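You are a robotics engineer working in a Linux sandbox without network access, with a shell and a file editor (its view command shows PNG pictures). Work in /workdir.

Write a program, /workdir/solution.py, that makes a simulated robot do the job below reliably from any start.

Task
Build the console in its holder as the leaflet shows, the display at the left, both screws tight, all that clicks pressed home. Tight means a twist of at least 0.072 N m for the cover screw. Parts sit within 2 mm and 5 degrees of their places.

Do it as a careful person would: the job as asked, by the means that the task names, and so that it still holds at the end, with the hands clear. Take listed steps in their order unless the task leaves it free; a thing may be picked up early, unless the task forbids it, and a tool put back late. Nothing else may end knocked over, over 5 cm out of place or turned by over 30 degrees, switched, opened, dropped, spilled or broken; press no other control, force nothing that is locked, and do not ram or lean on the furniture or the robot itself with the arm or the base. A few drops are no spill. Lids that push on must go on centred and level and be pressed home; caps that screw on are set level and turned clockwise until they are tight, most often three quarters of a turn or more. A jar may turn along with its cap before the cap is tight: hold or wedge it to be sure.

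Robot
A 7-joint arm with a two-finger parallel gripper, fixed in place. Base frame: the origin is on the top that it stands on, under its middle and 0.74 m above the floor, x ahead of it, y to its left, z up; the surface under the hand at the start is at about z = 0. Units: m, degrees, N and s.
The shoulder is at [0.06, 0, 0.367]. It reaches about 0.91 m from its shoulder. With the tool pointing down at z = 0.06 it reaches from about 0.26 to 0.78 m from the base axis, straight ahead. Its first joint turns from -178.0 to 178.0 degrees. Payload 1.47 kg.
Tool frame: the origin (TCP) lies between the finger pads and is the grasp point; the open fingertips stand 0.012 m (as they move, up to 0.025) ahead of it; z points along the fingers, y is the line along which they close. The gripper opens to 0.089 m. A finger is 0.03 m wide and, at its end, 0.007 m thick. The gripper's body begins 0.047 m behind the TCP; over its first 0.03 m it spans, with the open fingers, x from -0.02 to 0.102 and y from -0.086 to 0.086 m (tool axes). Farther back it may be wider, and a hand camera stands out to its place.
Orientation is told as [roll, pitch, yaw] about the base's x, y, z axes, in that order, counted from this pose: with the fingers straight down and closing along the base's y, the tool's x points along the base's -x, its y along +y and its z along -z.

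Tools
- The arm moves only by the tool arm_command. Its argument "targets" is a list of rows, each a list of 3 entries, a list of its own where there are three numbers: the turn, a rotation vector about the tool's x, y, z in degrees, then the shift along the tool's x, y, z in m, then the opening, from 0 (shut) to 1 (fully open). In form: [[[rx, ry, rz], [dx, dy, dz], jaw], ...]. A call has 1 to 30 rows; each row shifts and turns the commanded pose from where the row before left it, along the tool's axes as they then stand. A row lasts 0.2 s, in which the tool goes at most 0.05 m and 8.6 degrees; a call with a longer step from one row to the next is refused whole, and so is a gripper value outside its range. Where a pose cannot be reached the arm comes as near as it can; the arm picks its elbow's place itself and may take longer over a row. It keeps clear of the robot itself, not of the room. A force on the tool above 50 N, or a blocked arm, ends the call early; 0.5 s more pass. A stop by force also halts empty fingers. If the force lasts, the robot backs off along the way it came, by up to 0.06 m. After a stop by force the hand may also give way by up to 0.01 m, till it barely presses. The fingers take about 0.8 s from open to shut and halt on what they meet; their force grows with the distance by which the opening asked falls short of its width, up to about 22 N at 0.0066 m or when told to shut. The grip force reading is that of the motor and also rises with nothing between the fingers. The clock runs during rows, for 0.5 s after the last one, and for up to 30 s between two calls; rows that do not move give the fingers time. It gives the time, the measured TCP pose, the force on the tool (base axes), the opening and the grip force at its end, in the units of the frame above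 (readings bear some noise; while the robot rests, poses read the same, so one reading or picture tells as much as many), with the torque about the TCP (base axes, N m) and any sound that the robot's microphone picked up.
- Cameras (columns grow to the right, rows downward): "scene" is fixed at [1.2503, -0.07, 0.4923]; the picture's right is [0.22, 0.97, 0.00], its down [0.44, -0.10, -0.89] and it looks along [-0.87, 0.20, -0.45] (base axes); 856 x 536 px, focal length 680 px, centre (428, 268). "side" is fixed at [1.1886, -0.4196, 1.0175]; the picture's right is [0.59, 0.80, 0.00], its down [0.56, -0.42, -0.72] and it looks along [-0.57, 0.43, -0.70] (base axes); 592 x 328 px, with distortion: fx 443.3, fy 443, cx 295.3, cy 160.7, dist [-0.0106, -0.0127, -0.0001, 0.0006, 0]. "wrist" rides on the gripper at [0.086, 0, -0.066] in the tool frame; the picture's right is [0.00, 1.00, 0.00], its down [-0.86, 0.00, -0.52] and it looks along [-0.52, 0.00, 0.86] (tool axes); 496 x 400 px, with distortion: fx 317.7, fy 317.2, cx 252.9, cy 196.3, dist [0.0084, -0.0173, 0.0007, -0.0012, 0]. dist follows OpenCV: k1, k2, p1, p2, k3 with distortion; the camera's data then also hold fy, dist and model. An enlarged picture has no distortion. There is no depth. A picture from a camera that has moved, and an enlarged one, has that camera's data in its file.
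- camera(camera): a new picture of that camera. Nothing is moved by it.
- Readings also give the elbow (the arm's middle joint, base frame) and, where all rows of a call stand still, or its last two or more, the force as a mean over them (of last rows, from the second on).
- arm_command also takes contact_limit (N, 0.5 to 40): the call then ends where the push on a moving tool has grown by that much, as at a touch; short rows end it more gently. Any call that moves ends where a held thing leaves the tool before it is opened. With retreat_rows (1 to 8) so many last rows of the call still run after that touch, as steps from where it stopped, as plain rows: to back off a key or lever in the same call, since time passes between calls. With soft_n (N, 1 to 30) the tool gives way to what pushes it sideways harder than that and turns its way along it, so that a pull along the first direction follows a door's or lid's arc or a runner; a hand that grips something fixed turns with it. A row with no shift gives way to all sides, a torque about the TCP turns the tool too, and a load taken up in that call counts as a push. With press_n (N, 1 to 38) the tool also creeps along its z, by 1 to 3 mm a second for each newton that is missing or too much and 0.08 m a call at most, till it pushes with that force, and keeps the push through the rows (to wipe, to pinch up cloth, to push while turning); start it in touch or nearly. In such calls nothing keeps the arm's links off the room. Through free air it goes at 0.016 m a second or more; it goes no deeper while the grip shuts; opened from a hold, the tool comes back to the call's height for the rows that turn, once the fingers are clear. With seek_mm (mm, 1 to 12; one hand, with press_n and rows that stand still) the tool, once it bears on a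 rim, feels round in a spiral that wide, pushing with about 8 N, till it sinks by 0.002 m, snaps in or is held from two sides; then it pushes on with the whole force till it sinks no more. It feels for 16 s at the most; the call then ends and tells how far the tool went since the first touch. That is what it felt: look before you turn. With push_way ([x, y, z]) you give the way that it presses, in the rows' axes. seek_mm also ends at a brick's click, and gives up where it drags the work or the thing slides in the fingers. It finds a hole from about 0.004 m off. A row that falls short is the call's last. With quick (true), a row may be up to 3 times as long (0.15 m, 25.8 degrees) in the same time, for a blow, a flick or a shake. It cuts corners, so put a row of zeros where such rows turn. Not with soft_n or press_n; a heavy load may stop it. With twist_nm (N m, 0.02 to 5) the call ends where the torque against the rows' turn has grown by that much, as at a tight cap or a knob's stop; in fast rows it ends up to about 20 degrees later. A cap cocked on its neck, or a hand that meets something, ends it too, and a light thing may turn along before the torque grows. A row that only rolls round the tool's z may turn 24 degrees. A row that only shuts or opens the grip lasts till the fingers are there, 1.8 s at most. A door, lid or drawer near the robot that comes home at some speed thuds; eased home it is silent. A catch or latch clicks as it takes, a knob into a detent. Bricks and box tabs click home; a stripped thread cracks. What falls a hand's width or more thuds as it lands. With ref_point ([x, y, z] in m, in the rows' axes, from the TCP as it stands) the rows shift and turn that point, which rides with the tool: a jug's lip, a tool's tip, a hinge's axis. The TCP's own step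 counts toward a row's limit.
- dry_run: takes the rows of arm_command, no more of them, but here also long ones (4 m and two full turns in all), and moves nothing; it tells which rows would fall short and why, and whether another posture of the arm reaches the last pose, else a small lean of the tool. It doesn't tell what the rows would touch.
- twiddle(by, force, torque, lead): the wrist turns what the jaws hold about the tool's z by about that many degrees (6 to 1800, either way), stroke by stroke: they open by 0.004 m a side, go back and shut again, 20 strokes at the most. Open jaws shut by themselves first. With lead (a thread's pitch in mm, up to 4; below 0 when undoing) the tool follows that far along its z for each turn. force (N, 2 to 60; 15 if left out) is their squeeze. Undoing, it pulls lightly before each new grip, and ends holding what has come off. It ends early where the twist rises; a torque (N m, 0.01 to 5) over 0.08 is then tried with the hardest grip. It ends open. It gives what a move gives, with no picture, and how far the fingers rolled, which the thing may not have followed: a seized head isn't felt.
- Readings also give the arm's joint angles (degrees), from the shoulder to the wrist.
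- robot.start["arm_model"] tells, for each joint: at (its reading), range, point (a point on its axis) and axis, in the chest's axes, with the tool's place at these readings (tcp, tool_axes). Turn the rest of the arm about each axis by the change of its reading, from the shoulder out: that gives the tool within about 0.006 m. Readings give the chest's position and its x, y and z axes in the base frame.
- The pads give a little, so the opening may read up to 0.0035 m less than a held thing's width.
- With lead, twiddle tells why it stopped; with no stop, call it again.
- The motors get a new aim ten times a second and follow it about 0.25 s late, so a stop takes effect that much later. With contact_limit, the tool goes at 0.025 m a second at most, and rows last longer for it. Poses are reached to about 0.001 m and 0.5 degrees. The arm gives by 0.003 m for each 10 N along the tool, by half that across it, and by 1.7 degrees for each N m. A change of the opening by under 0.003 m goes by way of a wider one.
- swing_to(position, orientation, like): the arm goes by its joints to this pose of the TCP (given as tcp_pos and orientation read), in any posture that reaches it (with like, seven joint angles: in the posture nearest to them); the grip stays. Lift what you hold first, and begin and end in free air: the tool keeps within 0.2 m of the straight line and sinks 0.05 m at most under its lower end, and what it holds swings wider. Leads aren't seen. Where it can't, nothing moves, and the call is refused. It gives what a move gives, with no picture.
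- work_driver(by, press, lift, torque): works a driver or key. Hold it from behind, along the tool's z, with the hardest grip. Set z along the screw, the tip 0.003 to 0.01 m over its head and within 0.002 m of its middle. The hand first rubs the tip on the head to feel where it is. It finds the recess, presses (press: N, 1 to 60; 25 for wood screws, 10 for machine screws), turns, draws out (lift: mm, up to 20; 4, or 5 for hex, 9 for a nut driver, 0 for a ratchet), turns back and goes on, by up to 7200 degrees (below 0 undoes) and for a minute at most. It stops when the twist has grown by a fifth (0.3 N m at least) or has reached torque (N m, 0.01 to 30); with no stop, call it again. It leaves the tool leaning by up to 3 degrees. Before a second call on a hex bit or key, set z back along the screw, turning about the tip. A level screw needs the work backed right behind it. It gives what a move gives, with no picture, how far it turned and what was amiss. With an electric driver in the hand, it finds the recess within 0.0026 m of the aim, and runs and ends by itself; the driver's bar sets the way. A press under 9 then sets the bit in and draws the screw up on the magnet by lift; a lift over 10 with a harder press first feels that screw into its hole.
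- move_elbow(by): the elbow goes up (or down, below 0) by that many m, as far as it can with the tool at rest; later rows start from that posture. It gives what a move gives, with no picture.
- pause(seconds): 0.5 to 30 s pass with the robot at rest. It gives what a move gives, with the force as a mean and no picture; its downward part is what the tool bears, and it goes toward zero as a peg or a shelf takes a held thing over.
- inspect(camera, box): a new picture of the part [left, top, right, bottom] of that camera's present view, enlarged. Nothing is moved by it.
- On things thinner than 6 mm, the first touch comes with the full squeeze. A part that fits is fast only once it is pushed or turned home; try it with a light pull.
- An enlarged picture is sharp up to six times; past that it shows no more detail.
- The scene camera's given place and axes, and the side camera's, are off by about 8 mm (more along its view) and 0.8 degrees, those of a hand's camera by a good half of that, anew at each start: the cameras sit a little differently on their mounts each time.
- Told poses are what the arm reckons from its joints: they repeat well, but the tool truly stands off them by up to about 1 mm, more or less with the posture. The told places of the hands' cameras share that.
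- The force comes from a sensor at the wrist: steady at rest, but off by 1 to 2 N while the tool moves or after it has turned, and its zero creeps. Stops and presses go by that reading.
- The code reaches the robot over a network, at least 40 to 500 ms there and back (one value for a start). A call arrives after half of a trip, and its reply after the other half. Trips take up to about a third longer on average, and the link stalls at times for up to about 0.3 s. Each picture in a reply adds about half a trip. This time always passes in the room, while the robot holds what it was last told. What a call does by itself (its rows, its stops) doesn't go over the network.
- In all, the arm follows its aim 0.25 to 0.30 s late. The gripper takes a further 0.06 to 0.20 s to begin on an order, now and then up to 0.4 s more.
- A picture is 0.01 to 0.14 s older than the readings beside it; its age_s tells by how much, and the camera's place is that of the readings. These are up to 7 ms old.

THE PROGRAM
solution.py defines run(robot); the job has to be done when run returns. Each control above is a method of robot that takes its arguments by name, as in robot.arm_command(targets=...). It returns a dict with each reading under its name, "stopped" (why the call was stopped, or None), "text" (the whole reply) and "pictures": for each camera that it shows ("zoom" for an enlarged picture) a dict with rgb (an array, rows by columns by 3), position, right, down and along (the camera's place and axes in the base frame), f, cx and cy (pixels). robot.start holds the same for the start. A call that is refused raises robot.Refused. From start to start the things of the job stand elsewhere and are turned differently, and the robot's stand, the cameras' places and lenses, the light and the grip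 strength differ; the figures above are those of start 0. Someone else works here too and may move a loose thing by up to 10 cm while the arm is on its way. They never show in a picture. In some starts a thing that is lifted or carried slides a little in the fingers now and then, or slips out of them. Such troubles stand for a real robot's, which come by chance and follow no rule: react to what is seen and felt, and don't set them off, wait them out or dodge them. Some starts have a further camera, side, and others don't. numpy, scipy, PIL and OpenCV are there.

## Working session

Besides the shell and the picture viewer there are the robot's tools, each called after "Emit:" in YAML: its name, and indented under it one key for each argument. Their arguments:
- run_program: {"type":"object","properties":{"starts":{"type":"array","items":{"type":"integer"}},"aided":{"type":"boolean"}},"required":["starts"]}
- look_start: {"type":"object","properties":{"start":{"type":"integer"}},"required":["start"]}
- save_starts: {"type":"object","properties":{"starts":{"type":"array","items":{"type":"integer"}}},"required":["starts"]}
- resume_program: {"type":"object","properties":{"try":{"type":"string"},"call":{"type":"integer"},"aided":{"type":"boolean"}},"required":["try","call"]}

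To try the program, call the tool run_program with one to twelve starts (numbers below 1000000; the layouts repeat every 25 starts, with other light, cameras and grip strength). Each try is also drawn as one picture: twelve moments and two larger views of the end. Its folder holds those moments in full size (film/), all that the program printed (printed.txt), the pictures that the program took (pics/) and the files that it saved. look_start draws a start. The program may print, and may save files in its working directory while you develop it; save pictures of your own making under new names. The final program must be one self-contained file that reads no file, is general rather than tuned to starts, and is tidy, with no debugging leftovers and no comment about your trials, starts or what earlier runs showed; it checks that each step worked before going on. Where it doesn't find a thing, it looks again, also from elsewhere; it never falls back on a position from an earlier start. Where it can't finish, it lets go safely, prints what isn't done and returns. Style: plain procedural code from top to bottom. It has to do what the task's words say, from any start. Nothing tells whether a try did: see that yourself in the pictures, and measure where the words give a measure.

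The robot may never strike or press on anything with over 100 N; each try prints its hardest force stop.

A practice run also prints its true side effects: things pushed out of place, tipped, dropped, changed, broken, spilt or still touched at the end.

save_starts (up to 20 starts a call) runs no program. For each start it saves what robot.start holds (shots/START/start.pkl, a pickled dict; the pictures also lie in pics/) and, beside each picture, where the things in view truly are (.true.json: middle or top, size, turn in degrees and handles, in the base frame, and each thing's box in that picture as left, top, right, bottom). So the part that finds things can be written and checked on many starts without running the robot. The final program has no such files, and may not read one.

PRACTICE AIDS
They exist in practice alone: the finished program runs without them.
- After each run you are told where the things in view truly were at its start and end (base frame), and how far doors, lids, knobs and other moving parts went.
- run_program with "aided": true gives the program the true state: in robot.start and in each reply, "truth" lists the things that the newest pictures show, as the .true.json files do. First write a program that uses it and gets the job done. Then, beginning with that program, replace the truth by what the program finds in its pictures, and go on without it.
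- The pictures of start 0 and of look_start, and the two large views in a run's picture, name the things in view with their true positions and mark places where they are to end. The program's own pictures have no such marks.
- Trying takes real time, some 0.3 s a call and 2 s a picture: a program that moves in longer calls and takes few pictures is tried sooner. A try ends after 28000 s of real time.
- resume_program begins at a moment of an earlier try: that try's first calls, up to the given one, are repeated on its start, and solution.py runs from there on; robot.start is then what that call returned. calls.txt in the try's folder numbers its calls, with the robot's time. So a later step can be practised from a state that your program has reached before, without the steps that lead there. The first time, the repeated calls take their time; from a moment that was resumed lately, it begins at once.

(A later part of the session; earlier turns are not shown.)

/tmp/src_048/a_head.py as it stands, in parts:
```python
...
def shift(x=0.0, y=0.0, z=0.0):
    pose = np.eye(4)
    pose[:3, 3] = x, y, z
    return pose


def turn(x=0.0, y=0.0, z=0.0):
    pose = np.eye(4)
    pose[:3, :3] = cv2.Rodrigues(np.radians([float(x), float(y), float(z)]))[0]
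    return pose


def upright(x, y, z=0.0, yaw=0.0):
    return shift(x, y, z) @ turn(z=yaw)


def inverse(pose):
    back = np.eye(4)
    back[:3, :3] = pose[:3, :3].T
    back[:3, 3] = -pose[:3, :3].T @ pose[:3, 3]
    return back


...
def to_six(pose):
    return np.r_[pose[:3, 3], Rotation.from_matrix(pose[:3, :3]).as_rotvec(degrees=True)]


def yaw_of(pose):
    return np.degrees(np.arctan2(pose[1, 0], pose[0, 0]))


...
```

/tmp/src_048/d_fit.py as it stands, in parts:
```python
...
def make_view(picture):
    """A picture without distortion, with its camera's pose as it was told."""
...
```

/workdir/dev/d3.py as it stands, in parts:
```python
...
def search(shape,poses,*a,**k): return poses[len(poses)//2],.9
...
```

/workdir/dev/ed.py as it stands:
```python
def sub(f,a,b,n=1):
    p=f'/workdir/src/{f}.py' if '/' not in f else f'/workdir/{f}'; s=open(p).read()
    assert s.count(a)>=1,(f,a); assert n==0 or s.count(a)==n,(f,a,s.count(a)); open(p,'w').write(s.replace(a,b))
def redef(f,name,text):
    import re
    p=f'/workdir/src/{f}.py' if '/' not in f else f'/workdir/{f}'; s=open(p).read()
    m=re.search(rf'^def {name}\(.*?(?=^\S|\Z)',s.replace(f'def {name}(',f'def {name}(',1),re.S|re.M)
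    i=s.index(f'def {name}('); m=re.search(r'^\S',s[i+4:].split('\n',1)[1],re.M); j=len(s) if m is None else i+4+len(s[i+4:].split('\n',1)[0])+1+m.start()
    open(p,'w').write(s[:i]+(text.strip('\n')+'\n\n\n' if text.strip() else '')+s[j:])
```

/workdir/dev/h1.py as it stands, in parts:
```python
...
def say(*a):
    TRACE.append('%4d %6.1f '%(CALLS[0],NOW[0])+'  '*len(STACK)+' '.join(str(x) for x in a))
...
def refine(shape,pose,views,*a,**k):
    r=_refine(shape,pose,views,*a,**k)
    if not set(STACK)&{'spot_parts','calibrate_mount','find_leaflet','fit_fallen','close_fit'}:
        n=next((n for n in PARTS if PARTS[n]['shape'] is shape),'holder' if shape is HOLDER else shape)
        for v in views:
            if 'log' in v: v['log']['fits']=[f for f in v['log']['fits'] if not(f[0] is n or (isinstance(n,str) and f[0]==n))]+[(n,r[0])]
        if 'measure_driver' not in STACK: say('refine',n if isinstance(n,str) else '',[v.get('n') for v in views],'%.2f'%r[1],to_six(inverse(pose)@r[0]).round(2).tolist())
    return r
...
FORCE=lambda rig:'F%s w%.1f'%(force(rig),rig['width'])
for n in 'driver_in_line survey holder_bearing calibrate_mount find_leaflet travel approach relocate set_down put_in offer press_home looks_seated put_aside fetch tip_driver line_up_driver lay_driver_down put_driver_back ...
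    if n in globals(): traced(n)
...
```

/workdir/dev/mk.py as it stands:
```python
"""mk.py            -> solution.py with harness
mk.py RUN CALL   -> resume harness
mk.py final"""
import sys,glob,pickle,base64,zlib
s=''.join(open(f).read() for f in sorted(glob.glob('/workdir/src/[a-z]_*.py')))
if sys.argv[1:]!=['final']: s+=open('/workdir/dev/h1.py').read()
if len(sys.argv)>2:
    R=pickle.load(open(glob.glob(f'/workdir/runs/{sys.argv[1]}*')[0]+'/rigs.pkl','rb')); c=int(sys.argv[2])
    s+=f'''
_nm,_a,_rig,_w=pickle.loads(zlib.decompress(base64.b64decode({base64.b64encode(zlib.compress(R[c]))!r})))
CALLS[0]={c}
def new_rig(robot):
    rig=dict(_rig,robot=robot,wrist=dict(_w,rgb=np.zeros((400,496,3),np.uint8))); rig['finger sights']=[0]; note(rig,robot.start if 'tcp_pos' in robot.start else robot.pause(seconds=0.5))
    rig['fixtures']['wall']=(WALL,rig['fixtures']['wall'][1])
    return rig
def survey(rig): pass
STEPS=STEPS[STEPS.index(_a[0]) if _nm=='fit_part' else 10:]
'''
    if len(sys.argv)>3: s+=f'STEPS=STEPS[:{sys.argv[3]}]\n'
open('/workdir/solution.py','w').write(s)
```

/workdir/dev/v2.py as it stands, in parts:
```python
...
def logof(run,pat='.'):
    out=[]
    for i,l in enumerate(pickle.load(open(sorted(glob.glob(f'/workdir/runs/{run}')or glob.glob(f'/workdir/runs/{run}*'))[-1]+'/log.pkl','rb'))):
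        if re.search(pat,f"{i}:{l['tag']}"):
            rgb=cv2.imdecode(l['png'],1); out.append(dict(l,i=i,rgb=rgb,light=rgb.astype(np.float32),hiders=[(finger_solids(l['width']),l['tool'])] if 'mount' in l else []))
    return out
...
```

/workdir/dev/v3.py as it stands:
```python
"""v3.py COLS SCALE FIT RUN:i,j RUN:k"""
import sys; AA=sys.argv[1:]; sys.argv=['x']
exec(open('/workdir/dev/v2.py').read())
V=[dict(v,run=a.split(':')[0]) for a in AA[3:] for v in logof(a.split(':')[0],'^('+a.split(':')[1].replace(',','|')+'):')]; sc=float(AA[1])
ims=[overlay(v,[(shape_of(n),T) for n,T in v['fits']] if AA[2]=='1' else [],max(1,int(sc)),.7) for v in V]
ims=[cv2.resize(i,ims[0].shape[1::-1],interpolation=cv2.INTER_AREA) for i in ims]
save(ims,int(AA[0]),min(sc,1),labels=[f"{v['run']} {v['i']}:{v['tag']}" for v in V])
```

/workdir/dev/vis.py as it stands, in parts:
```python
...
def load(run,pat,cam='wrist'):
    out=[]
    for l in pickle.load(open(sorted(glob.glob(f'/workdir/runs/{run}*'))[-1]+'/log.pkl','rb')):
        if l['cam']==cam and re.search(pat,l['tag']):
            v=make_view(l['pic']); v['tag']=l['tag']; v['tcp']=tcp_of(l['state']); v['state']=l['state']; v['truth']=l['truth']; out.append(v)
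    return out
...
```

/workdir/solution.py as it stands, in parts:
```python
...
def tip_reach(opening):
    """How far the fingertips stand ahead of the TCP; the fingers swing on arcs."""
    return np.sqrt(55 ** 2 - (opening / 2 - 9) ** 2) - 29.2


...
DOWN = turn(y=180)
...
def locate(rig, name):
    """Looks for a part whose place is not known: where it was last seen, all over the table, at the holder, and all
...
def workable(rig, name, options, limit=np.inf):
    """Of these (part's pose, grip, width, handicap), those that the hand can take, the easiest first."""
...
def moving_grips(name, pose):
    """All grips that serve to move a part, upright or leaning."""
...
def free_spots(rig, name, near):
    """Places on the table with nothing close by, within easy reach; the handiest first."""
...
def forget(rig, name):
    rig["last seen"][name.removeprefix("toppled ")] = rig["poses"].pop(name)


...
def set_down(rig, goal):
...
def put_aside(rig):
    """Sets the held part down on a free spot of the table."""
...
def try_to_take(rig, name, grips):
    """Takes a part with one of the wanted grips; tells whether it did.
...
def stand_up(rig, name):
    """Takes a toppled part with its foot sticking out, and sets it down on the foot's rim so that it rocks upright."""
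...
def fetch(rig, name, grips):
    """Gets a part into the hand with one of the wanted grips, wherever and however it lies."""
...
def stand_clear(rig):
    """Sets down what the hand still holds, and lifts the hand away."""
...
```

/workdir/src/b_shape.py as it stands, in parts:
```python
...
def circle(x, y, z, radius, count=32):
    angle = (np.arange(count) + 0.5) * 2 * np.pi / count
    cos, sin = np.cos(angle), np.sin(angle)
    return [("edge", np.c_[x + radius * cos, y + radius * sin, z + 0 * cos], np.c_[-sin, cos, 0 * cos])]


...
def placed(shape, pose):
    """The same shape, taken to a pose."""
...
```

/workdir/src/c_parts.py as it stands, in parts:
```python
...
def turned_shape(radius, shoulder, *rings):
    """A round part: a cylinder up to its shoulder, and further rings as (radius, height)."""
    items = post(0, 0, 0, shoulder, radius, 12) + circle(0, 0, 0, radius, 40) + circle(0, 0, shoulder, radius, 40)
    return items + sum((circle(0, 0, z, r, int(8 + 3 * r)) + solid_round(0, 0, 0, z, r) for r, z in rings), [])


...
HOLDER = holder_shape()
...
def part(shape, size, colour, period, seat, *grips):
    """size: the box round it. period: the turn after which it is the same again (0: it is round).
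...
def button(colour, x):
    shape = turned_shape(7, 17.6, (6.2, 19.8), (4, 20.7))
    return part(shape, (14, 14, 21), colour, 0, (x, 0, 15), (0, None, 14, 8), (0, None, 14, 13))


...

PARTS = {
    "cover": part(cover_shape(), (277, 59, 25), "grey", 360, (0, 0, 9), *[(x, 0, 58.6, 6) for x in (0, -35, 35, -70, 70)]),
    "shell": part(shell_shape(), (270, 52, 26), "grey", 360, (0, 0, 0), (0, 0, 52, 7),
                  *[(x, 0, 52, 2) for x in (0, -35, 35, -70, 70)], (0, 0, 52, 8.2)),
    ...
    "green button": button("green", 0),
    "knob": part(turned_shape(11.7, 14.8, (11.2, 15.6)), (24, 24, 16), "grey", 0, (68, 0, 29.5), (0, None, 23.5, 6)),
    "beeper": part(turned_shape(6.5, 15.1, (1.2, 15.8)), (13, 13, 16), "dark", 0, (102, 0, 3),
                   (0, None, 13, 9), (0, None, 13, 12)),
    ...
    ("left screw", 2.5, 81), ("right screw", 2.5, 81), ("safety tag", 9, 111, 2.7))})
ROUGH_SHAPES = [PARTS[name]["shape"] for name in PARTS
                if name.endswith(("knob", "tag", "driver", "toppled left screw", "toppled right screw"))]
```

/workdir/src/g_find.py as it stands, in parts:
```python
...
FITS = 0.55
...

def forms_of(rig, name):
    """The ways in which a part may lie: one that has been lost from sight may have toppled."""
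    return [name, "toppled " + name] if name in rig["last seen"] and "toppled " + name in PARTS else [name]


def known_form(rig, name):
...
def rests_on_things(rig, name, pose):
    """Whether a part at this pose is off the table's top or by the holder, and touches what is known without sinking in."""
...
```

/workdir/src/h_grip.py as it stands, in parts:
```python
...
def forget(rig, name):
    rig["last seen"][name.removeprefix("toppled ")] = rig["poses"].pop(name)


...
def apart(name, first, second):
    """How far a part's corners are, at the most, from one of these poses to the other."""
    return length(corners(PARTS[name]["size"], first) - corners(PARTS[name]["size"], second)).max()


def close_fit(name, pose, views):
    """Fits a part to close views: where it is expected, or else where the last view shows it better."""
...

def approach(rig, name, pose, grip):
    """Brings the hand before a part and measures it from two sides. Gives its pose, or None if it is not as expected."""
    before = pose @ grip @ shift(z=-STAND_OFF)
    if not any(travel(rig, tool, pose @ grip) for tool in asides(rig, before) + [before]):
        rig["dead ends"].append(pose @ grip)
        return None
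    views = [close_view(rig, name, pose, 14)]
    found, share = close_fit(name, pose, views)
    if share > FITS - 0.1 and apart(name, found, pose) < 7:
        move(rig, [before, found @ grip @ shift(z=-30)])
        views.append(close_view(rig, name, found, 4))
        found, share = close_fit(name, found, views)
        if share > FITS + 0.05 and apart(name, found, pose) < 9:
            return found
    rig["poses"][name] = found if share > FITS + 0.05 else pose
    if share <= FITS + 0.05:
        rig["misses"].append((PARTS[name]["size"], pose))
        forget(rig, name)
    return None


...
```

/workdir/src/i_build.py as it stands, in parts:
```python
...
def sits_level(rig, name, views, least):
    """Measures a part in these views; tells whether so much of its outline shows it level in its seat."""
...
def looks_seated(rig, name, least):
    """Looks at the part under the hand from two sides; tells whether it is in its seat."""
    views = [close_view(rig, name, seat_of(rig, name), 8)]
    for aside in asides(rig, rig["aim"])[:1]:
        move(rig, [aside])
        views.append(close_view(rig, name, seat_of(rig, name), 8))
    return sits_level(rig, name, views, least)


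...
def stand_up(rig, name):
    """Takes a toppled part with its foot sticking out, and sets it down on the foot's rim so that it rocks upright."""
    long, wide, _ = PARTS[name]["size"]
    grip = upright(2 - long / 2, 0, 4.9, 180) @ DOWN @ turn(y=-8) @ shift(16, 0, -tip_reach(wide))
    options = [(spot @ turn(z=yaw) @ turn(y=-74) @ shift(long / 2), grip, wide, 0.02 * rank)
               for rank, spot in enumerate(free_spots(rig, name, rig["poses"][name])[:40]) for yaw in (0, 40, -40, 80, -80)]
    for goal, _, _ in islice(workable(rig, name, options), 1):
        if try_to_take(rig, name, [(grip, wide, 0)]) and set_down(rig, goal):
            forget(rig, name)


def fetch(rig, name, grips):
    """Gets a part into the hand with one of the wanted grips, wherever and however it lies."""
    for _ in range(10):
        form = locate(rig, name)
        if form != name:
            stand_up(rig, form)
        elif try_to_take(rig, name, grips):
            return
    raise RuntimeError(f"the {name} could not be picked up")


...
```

View /workdir/view/m1.jpg

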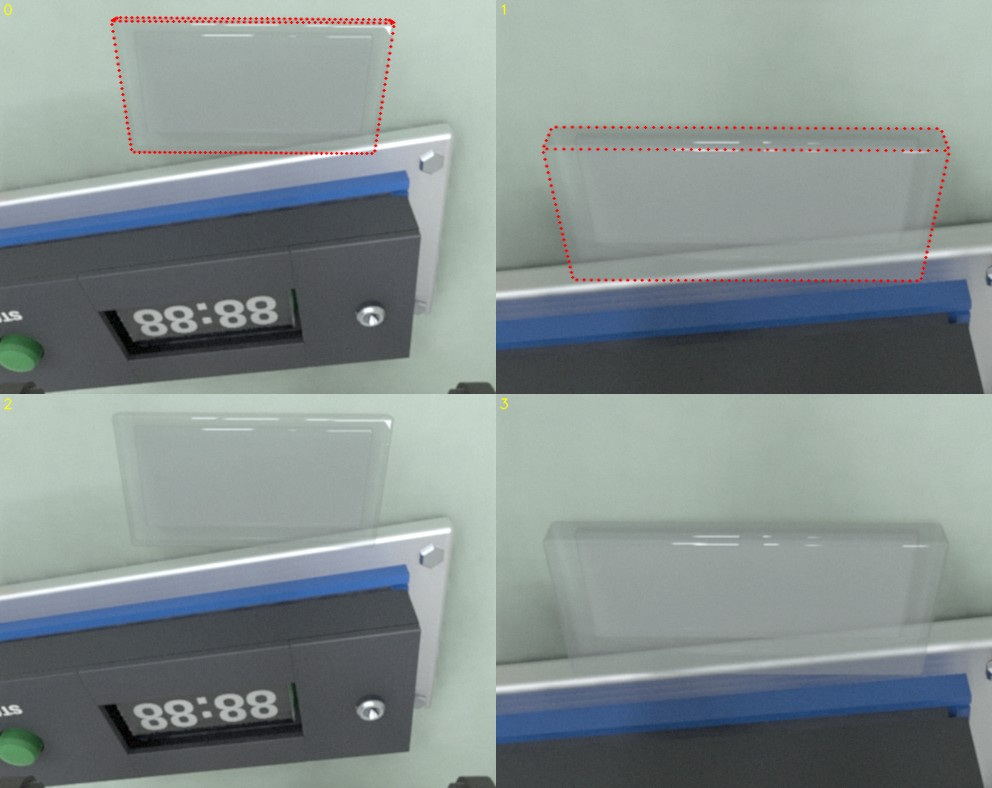

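```bash
cd /workdir; grep -o "[a-z ]* [a-z]* FAIL [0-9]* [^;]*" runs/0*/printed.txt | cut -c1-140 | head -30; for r in $(grep -l "knob [a-z]* FAIL" runs/0*/printed.txt); do d=$(dirname $r); echo $d; grep "close_fit knob" $d/trace.txt | cut -c1-140 | sed -n 3,4p; done
```

```text
runs/040_start11/printed.txt: green button seat FAIL 414 the hand has no room to move the toppled green button
runs/040_start11/printed.txt: right screw off FAIL 675 the hand has no room to move the toppled right screw
runs/040_start11/printed.txt: knob off FAIL 881 the knob would not go into its seat
runs/040_start13/printed.txt: cover off FAIL 717 the hand has no room to move the cover
runs/040_start2/printed.txt: beeper off FAIL 249 the hand has no room to move the beeper
runs/040_start3/printed.txt: display boar seat FAIL 120 the hand has no room to move the display board
runs/040_start3/printed.txt: beeper off FAIL 235 the hand has no room to move the beeper
runs/040_start3/printed.txt: left screw off FAIL 826 the hand has no room to move the toppled left screw
runs/040_start3/printed.txt: right screw table FAIL 866 the hand has no room to move the toppled right screw
runs/040_start3/printed.txt: safety tag FAIL 1221 the safety tag was not found
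runs/040_start6/printed.txt: beeper off FAIL 210 the hand has no room to move the beeper
runs/040_start6/printed.txt: right screw seat FAIL 633 the hand has no room to move the toppled right screw
runs/040_start9/printed.txt: red button off FAIL 616 the hand has no room to move the toppled red button
runs/040_start9/printed.txt: left screw table FAIL 701 the hand has no room to move the toppled left screw
runs/040_start9/printed.txt: right screw seat FAIL 741 the hand has no room to move the toppled right screw
runs/040_start9/printed.txt: safety tag seat FAIL 1022 the hand has no room to move the toppled safety tag
runs/040_start11
 925 1323.5         close_fit knob <475.3 -134.4 3.2 y116.4 t20.9> ()[125] -> (<475.5 -134.8 5.4 y116.4 t21.3> 0.937)
 927 1326.3         close_fit knob <475.5 -134.8 5.4 y116.4 t21.3> ( )[125, 126] -> (<475.7 -134.8 5.4 y116.4 t21.6> 0.971)
```

```bash
cd /workdir; grep "close_fit knob" runs/040_start11/trace.txt | cut -c1-140 | sed -n '5,8p'; grep "close_fit knob\|close_fit beeper" runs/050_start153/trace.txt | cut -c1-140 | head -8;  cat runs/04[2-7]*/printed.txt | grep -o "[a-z ]* FAIL [^;]*" | head -20; cat dev/fall.py | head -30
```

```text
1006 1439.4         close_fit knob <519.7 97.7 0.0 y-174.6 t0.0> ()[135] -> (<519.6 97.5 -0.1 y-174.6 t0.0> 0.92)
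1008 1442.0         close_fit knob <519.6 97.5 -0.1 y-174.6 t0.0> ( )[135, 136] -> (<519.6 97.6 -0.8 y-174.6 t0.0> 0.92)
1086 1554.3         close_fit knob <519.7 97.7 0.0 y-174.8 t0.0> ()[145] -> (<519.7 98.0 0.1 y-174.8 t0.0> 0.974)
1088 1556.9         close_fit knob <519.7 98.0 0.1 y-174.8 t0.0> ( )[145, 146] -> (<519.7 98.0 -0.4 y-174.8 t0.0> 0.972)
 162  182.0         close_fit beeper <323.0 186.9 -0.0 y30.0 t0.0> ()[32] -> (<322.9 186.9 -1.4 y30.0 t0.0> 0.893)
 164  183.8         close_fit beeper <322.9 186.9 -1.4 y30.0 t0.0> ( )[32, 33] -> (<322.9 187.0 -1.1 y30.0 t0.0> 0.807)
 756 1055.8         close_fit knob <665.9 -26.5 0.0 y-0.0 t0.0> ()[144] -> (<665.9 -26.7 -0.9 y0.0 t0.0> 0.894)
 758 1057.5         close_fit knob <665.9 -26.7 -0.9 y0.0 t0.0> ( )[144, 145] -> (<665.9 -26.7 -1.1 y0.0 t0.0> 0.887)
import sys; AA=sys.argv[1:]; sys.argv=['x']
exec(open('/workdir/dev/v2.py').read())
def cases(pat='038'):
    for d in sorted(glob.glob(f'/workdir/runs/{pat}*/data.pkl')):
        run=d.split('/')[-2]
        for name,place,idx,t,r in pickle.load(open(d,'rb')):
            V=[v for v in logof(run,'^('+'|'.join(map(str,idx))+'):pan')]
            for v in V: v['hiders'].append((STAND[:1],np.eye(4)))
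            yield run,name,place,V,t,pickle.loads(r)
def crop(v,T,half=110,fits=(),k=1):
    im=overlay(v,fits,k,.7); c=pixels(v,np.r_[T[:2,3],10])*k; h=int(half*scale_at(v,np.r_[T[:2,3],10])*k)
    return cv2.resize(cv2.getRectSubPix(im,(2*h,2*h),tuple(map(float,c))),(400,400),interpolation=cv2.INTER_AREA)
```

```bash
cd /workdir; python dev/v3.py 3 0.75 0 040_start11:135 050_start153:144,32 040_start11:136 050_start153:145,33
```

```text
(no output)
```

View /workdir/view/m1.jpg

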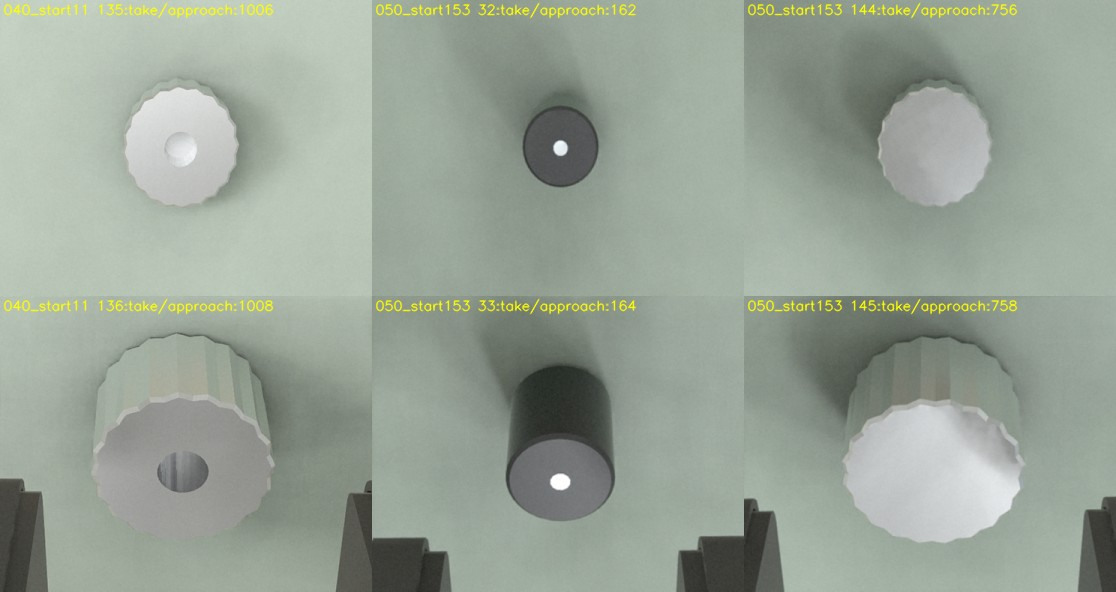

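```bash
cd /workdir; export OMP_NUM_THREADS=1 OPENBLAS_NUM_THREADS=1; cp -r src old/src_052; cat > /tmp/e.py <<'E'
exec(open('/workdir/dev/ed.py').read())
sub('c_parts','shape = turned_shape(7, 17.6, (6.2, 19.8), (4, 20.7))','shape = turned_shape(7, 17.6, (6.2, 19.8), (4, 20.7)) + circle(0, 0, 0, 2.8, 20)')
sub('c_parts','''    "knob": part(turned_shape(11.7, 14.8, (11.2, 15.6)), (24, 24, 16), "grey", 0, (68, 0, 29.5), (0, None, 23.5, 6)),
''','''    "knob": part(turned_shape(11.7, 14.8, (11.2, 15.6)) + circle(0, 0, 0, 3.3, 20), (24, 24, 16), "grey", 0,
                 (68, 0, 29.5), (0, None, 23.5, 6)),
''')
sub('c_parts','''

PARTS = {''','''

def upturned(name):
    """A round part as it stands on its head."""
    upside_down = shift(z=PARTS[name]["size"][2] - 0.3) @ turn(x=180)
    return dict(PARTS[name], shape=placed(PARTS[name]["shape"], upside_down), seat=None)


def plain_name(form):
    return form.removeprefix("toppled ").removeprefix("upturned ")


PARTS = {''')
sub('c_parts','''ROUGH_SHAPES = [''','''# The ring that tells which way up a round part is: its radius, and whether it is a hole in the foot or a dot on the top.
RINGS = {"green button": (2.8, "hole"), "yellow button": (2.8, "hole"), "red button": (2.8, "hole"),
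         "knob": (3.3, "hole"), "beeper": (1.2, "dot")}
PARTS.update({"upturned " + name: upturned(name) for name in RINGS})
ROUGH_SHAPES = [''')
redef('g_find','forms_of','''
def forms_of(rig, name):
    """The ways in which a part may lie: one that has been lost from sight may have toppled or turned over."""
    return [name] + [form for form in ("toppled " + name, "upturned " + name) if form in PARTS and name in rig["last seen"]]
''')
sub('h_grip','name.removeprefix("toppled ")','plain_name(name)')
sub('h_grip','''def approach(rig''','''def standing_form(name, pose, views):
    """Tells by the middle of its top whether a round part stands on its foot or on its head."""
    radius, kind = RINGS[name]
    ring = circle(0, 0, PARTS[name]["size"][2] - 0.3, radius)
    ringed = np.mean([refine(ring, pose, [view], (1, 1, 1, 0.01, 0.01, 0.01))[1] for view in views]) > 0.7
    return "upturned " + name if ringed == (kind == "hole") else name


def approach(rig''')
E
python /tmp/e.py; cat > dev/d9.py <<'E'
import sys,json,collections; sys.argv=['x']
exec(open('/workdir/dev/v2.py').read())
R=collections.defaultdict(list)
for run in sorted(glob.glob('/workdir/runs/04[0189]*')+glob.glob('/workdir/runs/05[03]*')):
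    run=run.split('/')[-1]
    V=[v for v in logof(run,'take/approach') if v['fits'] and isinstance(v['fits'][0][0],str) and v['fits'][0][0] in RINGS]
    for a,b in zip(V,V[1:]):
        if b['i']==a['i']+1 and np.allclose(a['fits'][0][1],b['fits'][0][1]):
            n,T=b['fits'][0]; ring=circle(0,0,PARTS[n]['size'][2]-.3,RINGS[n][0])
            if refine(PARTS[n]['shape'],T,[a,b],(1,1,1,.01,.01,.01))[1]>.58:
                s=[round(float(refine(ring,T,[v],(1,1,1,.01,.01,.01))[1]),2) for v in (a,b)]; R[n.split()[-1]].append((round(np.mean(s),2),*s,run[1:].replace('start',''),a['i']))
for n,r in R.items():
    r.sort(); print(n,len(r),np.histogram([x[0] for x in r],np.arange(0,1.11,.1))[0]); print([x[1:] for x in (r[:5] if n=='beeper' else r[-12:])])
E
python dev/d9.py
```

```text
beeper 50 [ 0  0  0  2  1  1  1  0  0  0 45]
[(0.29, 0.39, '40_13', 52), (0.36, 0.36, '40_13', 57), (0.43, 0.38, '40_13', 48), (0.37, 0.67, '40_13', 61), (0.54, 0.8, '40_6', 40)]
button 160 [ 6 44 60 22 16  5  3  4  0  0  0]
[(0.44, 0.56, '49_137', 40), (0.48, 0.52, '49_138', 41), (0.45, 0.6, '40_6', 42), (0.58, 0.48, '49_127', 56), (0.63, 0.55, '49_127', 48), (0.48, 0.74, '40_6', 52), (0.5, 0.77, '49_125', 36), (0.54, 0.76, '49_137', 32), (1.0, 0.45, '53_201', 75), (1.0, 0.45, '53_201', 89), (1.0, 0.48, '53_201', 55), (1.0, 0.5, '53_201', 65)]
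knob 42 [12 20  4  2  0  0  0  0  0  2  2]
[(0.11, 0.27, '40_6', 124), (0.18, 0.2, '50_151', 152), (0.23, 0.18, '49_142', 157), (0.16, 0.27, '40_11', 120), (0.15, 0.31, '49_127', 224), (0.2, 0.34, '41_114', 151), (0.24, 0.38, '49_125', 150), (0.24, 0.5, '49_125', 146), (0.96, 0.99, '40_11', 145), (0.98, 0.97, '40_11', 155), (1.0, 0.99, '40_11', 135), (1.0, 1.0, '40_11', 125)]
```

```bash
cd /workdir; export OMP_NUM_THREADS=1 OPENBLAS_NUM_THREADS=1; cat > dev/d9.py <<'E'
import sys,json,collections; sys.argv=['x']
exec(open('/workdir/dev/v2.py').read())
R=collections.defaultdict(list)
for run in sorted(glob.glob('/workdir/runs/04[0189]*')+glob.glob('/workdir/runs/05[03]*')):
    run=run.split('/')[-1]
    V=[v for v in logof(run,'take/approach') if v['fits'] and isinstance(v['fits'][0][0],str) and v['fits'][0][0] in RINGS]
    for a,b in zip(V,V[1:]):
        if b['i']==a['i']+1 and np.allclose(a['fits'][0][1],b['fits'][0][1]):
            n,T=b['fits'][0]; ring=circle(0,0,PARTS[n]['size'][2]-.3,RINGS[n][0])
            if refine(PARTS[n]['shape'],T,[a,b],(1,1,1,.01,.01,.01))[1]>.58:
                f=n if n=='beeper' else 'upturned '+n; sh=PARTS[f]['shape']
                U=search(sh,[T],[a,b],(2,2,3),T,grain=.3)[0]; U,su=refine(sh,U,[a,b],(1,1,1,.01,.01,.01))
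                s=[round(float(refine(ring,U,[v],(.2,.2,.2,.01,.01,.01),reach=.5)[1]),2) for v in (a,b)]; R[n.split()[-1]].append((round(np.mean(s),2),*s,round(float(su),2),run[1:].replace('start',''),a['i']))
for n,r in R.items():
    r.sort(); print(n,len(r),np.histogram([x[0] for x in r],np.arange(0,1.11,.1))[0]); print([x[1:] for x in (r[:6] if n=='beeper' else r[-8:])])
E
python dev/d9.py; python dev/v3.py 4 0.6 0 040_start13:52,53 040_start6:40,41
```

```text
beeper 50 [ 0  0  0  2  2  0  1  0  0  0 45]
[(0.34, 0.34, 0.6, '40_13', 57), (0.28, 0.47, 0.9, '40_13', 52), (0.42, 0.42, 0.87, '40_13', 48), (0.23, 0.65, 0.68, '40_13', 61), (0.49, 0.89, 0.62, '40_6', 40), (1.0, 1.0, 0.65, '49_131', 32)]
button 160 [ 9 43 54 26 14  9  1  0  0  0  4]
[(0.47, 0.68, 0.84, '49_137', 32), (0.55, 0.61, 0.84, '49_127', 56), (0.48, 0.7, 0.83, '40_6', 52), (0.54, 0.77, 0.83, '40_6', 42), (1.0, 1.0, 0.77, '53_201', 89), (1.0, 1.0, 0.92, '53_201', 55), (1.0, 1.0, 0.92, '53_201', 75), (1.0, 1.0, 0.93, '53_201', 65)]
knob 42 [16 16  5  1  0  0  0  0  0  2  2]
[(0.13, 0.3, 0.73, '49_127', 224), (0.15, 0.28, 0.8, '40_6', 124), (0.16, 0.29, 0.78, '49_125', 150), (0.22, 0.43, 0.85, '49_125', 146), (0.95, 0.97, 0.86, '40_11', 155), (0.96, 0.99, 0.94, '40_11', 145), (1.0, 0.99, 0.82, '40_11', 135), (1.0, 1.0, 0.91, '40_11', 125)]
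```

View /workdir/view/m1.jpg

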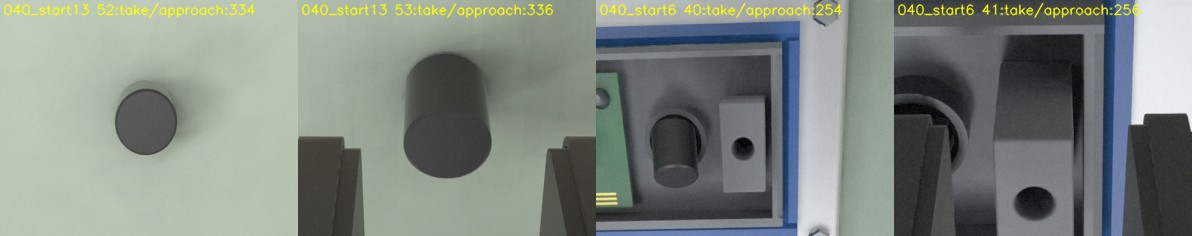

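```bash
cd /workdir; export OMP_NUM_THREADS=1 OPENBLAS_NUM_THREADS=1; cat > /tmp/e.py <<'E'
exec(open('/workdir/dev/ed.py').read())
redef('h_grip','standing_form','''
def leaning_fit(name, pose, views):
    """Fits a part to close views with one of its sides raised, as if it leant on something."""
    long, wide = np.maximum(PARTS[name]["size"][:2], 24)
    guesses = [upright(*pose[:2, 3], abs(lift) / 2, yaw_of(pose)) @ turn(*np.degrees(slope))
               for lift in (-10, -4, 4, 10) for slope in ((lift / wide, 0), (0, lift / long))]
    return max((close_fit(name, guess, views) for guess in guesses), key=lambda fit: fit[1])


def standing_form(rig, form, pose, views):
    """The form of a part that stands at this pose. A round one that has been lost from sight may be on its head."""
    name = form.removeprefix("upturned ")
    if name not in RINGS or name not in rig["last seen"]:
        return form
    radius, kind = RINGS[name]
    ringed, blank = ("upturned " + name, name) if kind == "hole" else (name, "upturned " + name)
    shape, ring = PARTS[ringed]["shape"], circle(0, 0, PARTS[name]["size"][2] - 0.3, radius)
    pose = search(shape, [pose], views, (2, 2, 3), pose, grain=0.3)[0]
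    pose = refine(shape, pose, views, (1, 1, 1, 0.01, 0.01, 0.01))[0]
    shares = [refine(ring, pose, [view], (0.2, 0.2, 0.2, 0.01, 0.01, 0.01), reach=0.5)[1] for view in views]
    return ringed if np.mean(shares) > 0.8 else blank
''')
sub('h_grip','''        if share > FITS + 0.05 and apart(name, found, pose) < 9:
            return found
    rig["poses"][name] = found if share > FITS + 0.05 else pose
''','''        form = standing_form(rig, name, found, views)
        if form != name and share > FITS - 0.05:
            rig["poses"][form] = rig["poses"].pop(name)
            return None
        if share > FITS + 0.05 and apart(name, found, pose) < 9:
            return found
    if share <= FITS + 0.05 and plain_name(name) in rig["last seen"]:
        found, share = leaning_fit(name, pose, views)
        share = (share - 0.1 / len(views) ** 2) * rests_on_things(rig, name, found)
    rig["poses"][name] = found if share > FITS + 0.05 else pose
''')
sub('i_build','''    return sits_level(rig, name, views, least)
''','''    return sits_level(rig, name, views, least) and standing_form(rig, name, rig["poses"][name], views) == name
''')
sub('i_build','''    """Takes a toppled part with its foot sticking out, and sets it down on the foot's rim so that it rocks upright."""
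''','''    """Takes a toppled part with its foot sticking out, and sets it down on the foot's rim so that it rocks upright.

    A part that stands on its head is laid on its side in the same way.
    """
''')
sub('i_build','for _ in range(10):','for _ in range(14):')
E
python /tmp/e.py; cat > dev/d9.py <<'E'
import sys,json; sys.argv=['x']
exec(open('/workdir/dev/v2.py').read())
L=logof('053_start201','^48:')[0]; fix=inverse(L['told'])@L['pose']
def pic(n):
    f=glob.glob(f'/workdir/runs/052_start201/pics/{n}_*.png')[0]; p=json.load(open(f[:-4]+'.json')); p['rgb']=cv2.imread(f)[...,::-1].copy()
    v=make_view(p); v['pose']=v['told']@fix; return v
H=upright(250,419,8,90); rig=dict(holder=H,poses={'shell':H,'cover':H@shift(z=9)})
for pair in ((982,984),(1296,1298),(1017,),(1267,)):
    V=[pic(n) for n in pair]
    for v in V: v['hiders']=[(HOLDER,H),(PARTS['cover']['shape'],H@shift(z=9))]
    t=time.time(); T,s=leaning_fit('window',upright(313,323,0,80),V); print(round(s,2),to_six(inverse(upright(315,323,0,80))@T).round(1),rests_on_things(rig,'window',T),round(time.time()-t,1))
import collections; S=collections.defaultdict(list)
for f in glob.glob('/workdir/runs/04[89]*/trace.txt')+glob.glob('/workdir/runs/050*/trace.txt'):
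    for l in open(f):
        m=re.search(r'close_fit (.*?) <.*\( \).* ([\d.]+)\)$',l)
        if m: S[m.group(1)].append(float(m.group(2)))
for k,v in S.items(): print(k,len(v),np.percentile(v,[0,10,50]).round(2))
E
python dev/d9.py
```

```text
0.67 [ 0.4  3.6  1.8  9.4 -0.  -0. ] True 1.8
0.67 [ 0.3  3.6  1.6  9.7 -0.2 -0.1] True 1.5
0.71 [ 0.3  3.4  2.   9.4 -0.  -0. ] True 1.1
0.78 [0.4 3.4 1.8 7.2 1.  0. ] True 1.2
shell 31 [0.74 0.85 0.89]
display board 37 [0.14 0.77 0.89]
key board 35 [0.26 0.8  0.89]
beeper 27 [0.3  0.78 0.92]
green button 35 [0.5  0.62 0.86]
yellow button 35 [0.12 0.61 0.88]
red button 27 [0.21 0.66 0.92]
cover 28 [0.82 0.87 0.92]
left screw 23 [0.61 0.7  0.84]
right screw 24 [0.68 0.74 0.88]
driver 82 [0.62 0.71 0.8 ]
window 33 [0.64 0.68 0.83]
knob 23 [0.82 0.85 0.9 ]
safety tag 23 [0.87 0.9  0.92]
toppled right screw 3 [0.65 0.66 0.69]
toppled yellow button 1 [0.92 0.92 0.92]
```

```bash
cd /workdir; sed -i "s/for n in 'driver_in_line survey/for n in 'standing_form leaning_fit driver_in_line survey/; s/{'spot_parts','calibrate_mount','find_leaflet','fit_fallen','close_fit'}/{'spot_parts','calibrate_mount','find_leaflet','fit_fallen','close_fit','standing_form'}/" dev/h1.py; cat > dev/flips.py <<'E'

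# ---- practice: round parts are stood on their heads on purpose
def _run(robot):
    global standing_form
    rig=new_rig(robot); survey(rig); real=standing_form
    for n in ('knob','beeper','red button'):
        try:
            standing_form=lambda rig,f,*a:f
            for _ in range(4):
                if n in rig['poses']: stand_up(rig,n)
            f=locate(rig,n); print(n,'->',f,end='; ')
            if f.startswith('toppled'):
                long,wide,_=PARTS[f]['size']; R=turn(z=180)
                grip=R@upright(2-long/2,0,4.9,180)@DOWN@turn(y=-8)@shift(16,0,-tip_reach(wide))
                opts=[(s@turn(z=y)@turn(y=-79)@shift(long/2)@R,grip,wide,.02*k) for k,s in enumerate(free_spots(rig,f,rig['poses'][f])[:40]) for y in(0,40,-40,80,-80)]
                opts+=[(o[0]@R@shift(-long/2)@turn(y=5)@shift(long/2)@R,o[1],o[2],o[3]+5) for o in opts]
                goal=next(workable(rig,f,opts))[0]
                for _ in range(3):
                    if f in rig['poses'] and try_to_take(rig,f,[(grip,wide,0)]) and set_down(rig,goal): forget(rig,f)
            standing_form=real; say('FLIPPED',n); c=CALLS[0]
            fetch(rig,n,[o[1:] for o in moving_grips(n,None)[:1]]); put_aside(rig); print('ok',c,CALLS[0])
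        except (RuntimeError,robot.Refused) as e:
            print('FAIL',e); stand_clear(rig)
E
python dev/mk.py; cat dev/flips.py >> solution.py
```

```text
(no output)
```

Emit:
run_program:
  starts: [3,8]

```text
start 3: the program ran to its end; ended at 914 s after 724 calls; force stops 0; side effects: none; picture: runs/054_start3/film.png
truly, at the start (base frame, m): console shell middle [0.435, 0.062, 0.013], turned -177.0 degrees; display board middle [0.254, -0.014, 0.008], turned 176.0 degrees; key board middle [0.348, -0.24, 0.017], turned 177.0 degrees; console cover middle [0.722, -0.197, 0.013], turned -45.0 degrees; green button middle [0.471, -0.256, 0.011], turned -110.0 degrees; yellow button middle [0.587, -0.045, 0.011], turned -164.0 degrees; red button middle [0.39, -0.155, 0.011], turned 33.0 degrees; cover screw middle [0.591, -0.292, 0.009], turned 1.0 degrees; cover screw middle [0.629, -0.319, 0.009], turned 44.0 degrees; beeper middle [0.323, 0.187, 0.008], turned -77.0 degrees; display window middle [0.258, 0.234, 0.005], turned -126.0 degrees; speed knob middle [0.666, -0.027, 0.008], turned -2.0 degrees; safety tag middle [0.539, -0.313, 0.012], turned -91.0 degrees; cross screwdriver middle [0.803, -0.158, 0.015], turned 137.0 degrees
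truly, at the end (base frame, m): console shell middle [0.435, 0.062, 0.013], turned -177.0 degrees; display board middle [0.254, -0.014, 0.008], turned 176.0 degrees; key board middle [0.348, -0.24, 0.017], turned 177.0 degrees; console cover middle [0.722, -0.197, 0.013], turned -45.0 degrees; green button middle [0.471, -0.256, 0.011], turned -110.0 degrees; yellow button middle [0.587, -0.045, 0.011], turned -164.0 degrees; red button middle [0.389, -0.452, 0.011], turned -4.0 degrees; cover screw middle [0.591, -0.292, 0.009], turned 1.0 degrees; cover screw middle [0.629, -0.319, 0.009], turned 44.0 degrees; beeper middle [0.467, 0.235, 0.008], turned 68.0 degrees; display window middle [0.258, 0.234, 0.005], turned -126.0 degrees; speed knob middle [0.374, -0.349, 0.008], turned -19.0 degrees; safety tag middle [0.539, -0.313, 0.012], turned -91.0 degrees
knob -> toppled knob; ok 118 302
beeper -> toppled beeper; ok 365 494
red button -> toppled red button; ok 572 724
calls 724 time 914 cpu 99 odd 9

start 8: the program ran to its end; ended at 1598 s after 1171 calls; force stops 0; side effects: pressed on cs nest with the arm or base; picture: runs/054_start8/film.png
truly, at the start (base frame, m): console shell middle [0.683, 0.171, 0.013], turned 48.0 degrees; display board middle [0.596, 0.264, 0.008], turned -58.0 degrees; key board middle [0.589, 0.429, 0.017], turned -94.0 degrees; console cover middle [0.411, -0.107, 0.013], turned 41.0 degrees; green button middle [0.261, 0.035, 0.011], turned -87.0 degrees; yellow button middle [0.197, -0.055, 0.011], turned -148.0 degrees; red button middle [0.549, 0.066, 0.011], turned 143.0 degrees; cover screw middle [0.223, -0.078, 0.009], turned 94.0 degrees; beeper middle [0.685, 0.3, 0.008], turned 130.0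 degrees; display window middle [0.405, 0.338, 0.005], turned 58.0 degrees; speed knob middle [0.414, 0.242, 0.008], turned 4.0 degrees; safety tag middle [0.459, 0.217, 0.012], turned 58.0 degrees; console leaflet middle [0.678, -0.145, 0.133], turned -135.0 degrees; cross screwdriver middle [0.423, -0.209, 0.015], turned 46.0 degrees
truly, at the end (base frame, m): console shell middle [0.683, 0.171, 0.013], turned 48.0 degrees; display board middle [0.596, 0.264, 0.008], turned -58.0 degrees; key board middle [0.589, 0.429, 0.017], turned -94.0 degrees; console cover middle [0.411, -0.107, 0.013], turned 41.0 degrees; green button middle [0.261, 0.035, 0.011], turned -87.0 degrees; yellow button middle [0.197, -0.055, 0.011], turned -148.0 degrees; red button middle [0.249, 0.33, 0.011], turned -136.0 degrees; cover screw middle [0.223, -0.078, 0.009], turned 94.0 degrees; beeper middle [0.463, 0.45, 0.008], turned 56.0 degrees; display window middle [0.405, 0.338, 0.005], turned 58.0 degrees; speed knob middle [0.334, 0.38, 0.008], turned 31.0 degrees; safety tag middle [0.459, 0.217, 0.012], turned 58.0 degrees
knob -> toppled knob; ok 138 627
beeper -> toppled beeper; ok 739 932
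red button -> toppled red button; ok 1014 1171
calls 1171 time 1598 cpu 250 odd 6
```

```bash
cd /workdir; for s in 3 8; do echo == $s; grep "FLIPPED\|standing_form\|stand_up  \|!\|look_near ->\|leaning_fit ->\|lower " runs/054_start$s/trace.txt | sed 's/  */ /g' | grep -v "REFUSED" | awk '/FLIPPED/{f=1} f||/!/||/lower/' | cut -c1-125 | if [ $s = 3 ]; then grep '!\|standing_form' | head -24; else head -52; fi; done
```

```text
== 3
 124 163.1 standing_form toppled knob <365.9 -347.9 -1.1 y-9.0 t0.0> ( ) -> toppled knob
 176 223.9 standing_form knob <361.0 -347.4 -0.2 y135.0 t0.0> ( ) -> upturned knob
 183 232.4 standing_form upturned knob <360.9 -347.2 -1.1 y-45.0 t0.0> ( ) -> upturned knob
 233 296.4 standing_form toppled knob <365.5 -347.6 -1.1 y-8.1 t0.0> ( ) -> toppled knob
 285 356.4 standing_form knob <361.6 -347.1 -0.8 y135.0 t0.0> ( ) -> knob
 320 408.3 !STOP arm_command stopped in row 5: the arm was blocked (forearm on something outside); the commanded pose is now 
 321 409.5 !STOP arm_command stopped in row 2: the arm was blocked (forearm on something outside); the commanded pose is now 
 322 410.7 !STOP arm_command stopped in row 2: the arm was blocked (forearm on something outside); the commanded pose is now 
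 323 411.9 !STOP arm_command stopped in row 2: the arm was blocked (forearm on something outside); the commanded pose is now 
 324 413.1 !STOP arm_command stopped in row 2: the arm was blocked (forearm on something outside); the commanded pose is now 
 325 414.3 !STOP arm_command stopped in row 2: the arm was blocked (forearm on something outside); the commanded pose is now 
 326 415.5 !STOP arm_command stopped in row 2: the arm was blocked (forearm on something outside); the commanded pose is now 
 327 416.7 !STOP arm_command stopped in row 2: the arm was blocked (forearm on something outside); the commanded pose is now 
 328 417.9 !STOP arm_command stopped in row 2: the arm was blocked (forearm on something outside); the commanded pose is now 
 400 498.2 standing_form toppled beeper <402.2 245.7 -1.0 y-105.3 t0.0> ( ) -> toppled beeper
 424 533.9 standing_form toppled beeper <429.2 213.1 -1.6 y-110.7 t0.0> ( ) -> toppled beeper
 475 594.7 standing_form beeper <458.3 236.8 -0.9 y-150.0 t0.0> ( ) -> beeper
 605 761.0 standing_form upturned red button <382.0 -450.1 -0.8 y-60.0 t0.0> ( ) -> upturned red button
 656 825.1 standing_form toppled red button <378.1 -449.6 -1.2 y-14.1 t0.0> ( ) -> toppled red button
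 707 889.4 standing_form red button <379.0 -450.4 -0.2 y120.0 t0.0> ( ) -> red button
== 8
 72 96.9 lower <337.8 359.0 28.9 y93.5 t66.2> -> None F[-0.5 0.5 0. ] w24.0
 126 165.6 lower <337.8 359.1 28.4 y93.1 t66.5> -> None F[-0.3 0.5 -0.7] w23.7
 137 181.5 !STOP arm_command stopped in row 3: the arm was blocked; the commanded pose is now the measured one
 138 182.7 FLIPPED knob
 165 200.2 look_near -> (knob <337.0 368.0 -0.0 y0.0 t0.0>)
 171 220.1 standing_form knob <336.5 368.0 -0.1 y-120.0 t0.0> ( ) -> upturned knob
 171 220.1 stand_up upturned knob
 178 228.8 standing_form upturned knob <336.2 368.3 0.2 y60.0 t0.0> ( ) -> upturned knob
 188 244.1 lower <337.7 359.4 28.5 y94.4 t65.4> -> None F[-0.9 0.5 0.2] w23.7
 222 271.7 look_near -> (toppled knob <336.3 369.3 -0.0 y-85.6 t0.0>)
 222 271.7 stand_up toppled knob
 228 295.6 standing_form toppled knob <335.7 371.1 -0.7 y-85.7 t0.0> ( ) -> toppled knob
 237 310.5 lower <337.9 358.8 28.0 y92.5 t66.3> -> None F[-0.4 0.5 -0.2] w23.7
 271 338.8 look_near -> (knob <336.4 367.0 -0.0 y0.0 t0.0>)
 277 359.6 standing_form knob <336.3 367.2 0.9 y-120.0 t0.0> ( ) -> upturned knob
 277 359.6 stand_up upturned knob
 284 368.6 standing_form upturned knob <335.9 366.9 -0.3 y60.0 t0.0> ( ) -> upturned knob
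 294 384.1 lower <337.9 358.6 27.9 y93.8 t66.4> -> None F[-0.3 0.4 -0.6] w24.0
 304 398.1 !STOP arm_command stopped in row 1: the arm was blocked (forearm on something outside); the commanded pose is now 
 305 399.5 !STOP arm_command stopped in row 3: the arm was blocked; the commanded pose is now the measured one
 333 417.6 look_near -> (toppled knob <336.4 368.8 0.0 y-86.0 t0.0>)
 333 417.6 stand_up toppled knob
 339 440.1 standing_form toppled knob <336.4 370.7 -0.2 y-87.6 t0.0> ( ) -> toppled knob
 348 454.9 lower <338.0 358.9 27.4 y92.3 t66.1> -> None F[-0.3 0.3 -0.8] w23.7
 386 488.6 look_near -> (knob <337.5 367.7 -0.0 y0.0 t0.0>)
 392 511.7 standing_form knob <336.8 368.1 0.1 y-120.0 t0.0> ( ) -> upturned knob
 392 511.7 stand_up upturned knob
 399 520.9 standing_form upturned knob <336.8 368.3 -0.2 y60.0 t0.0> ( ) -> upturned knob
 409 536.4 lower <337.8 358.6 28.7 y94.2 t66.3> -> None F[-1. 0.8 2. ] w24.0
 445 567.9 look_near -> (toppled knob <347.4 370.1 0.0 y-85.1 t0.0>)
 445 567.9 stand_up toppled knob
 451 598.0 standing_form toppled knob <347.3 371.9 -0.2 y-84.7 t0.0> ( ) -> toppled knob
 460 613.0 lower <337.9 358.7 28.5 y92.0 t67.1>
 467 623.4 !STOP arm_command stopped in row 2: the arm was blocked (forearm on something outside); the commanded pose is now 
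 468 624.6 !STOP arm_command stopped in row 2: the arm was blocked (forearm on something outside); the commanded pose is now 
 469 625.9 !STOP arm_command stopped in row 2: the arm was blocked (forearm on something outside); the commanded pose is now 
 469 625.9 lower -> None F[ 0. 0.6 -0.7] w23.7
 498 647.0 look_near -> (knob <336.9 364.7 0.7 y-0.8 t7.0>)
 504 672.4 standing_form knob <336.9 366.9 0.4 y-120.7 t0.5> ( ) -> upturned knob
 504 672.4 stand_up upturned knob
 511 683.3 standing_form upturned knob <336.9 367.0 -0.8 y-45.5 t3.6> ( ) -> upturned knob
 520 697.6 lower <337.8 358.6 27.9 y94.2 t66.1> -> None F[-0.9 0.3 2.3] w24.0
 556 728.6 look_near -> (toppled knob <336.0 368.8 0.0 y94.2 t0.0>)
 556 728.6 stand_up toppled knob
 562 756.8 standing_form toppled knob <336.1 369.6 0.6 y94.8 t0.0> ( ) -> toppled knob
 572 772.6 lower <337.8 359.0 28.2 y93.1 t65.9> -> None F[-0.3 0.4 1.5] w23.7
 606 801.4 look_near -> (knob <336.8 367.9 -0.0 y0.0 t0.0>)
 612 828.6 standing_form knob <336.3 368.1 1.2 y-120.0 t0.0> ( ) -> knob
 620 840.0 lower <336.2 379.8 31.8 y60.8 t0.3> -> None F[-0.1 -0.7 2.2] w23.7
 627 850.7 stand_up beeper
 647 886.6 lower <464.3 427.8 27.6 y88.0 t66.3> -> None F[ 0.3 0.5 -0.4] w12.9
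 683 921.2 look_near -> (toppled beeper <466.1 444.1 -0.0 y88.7 t0.0>)
```

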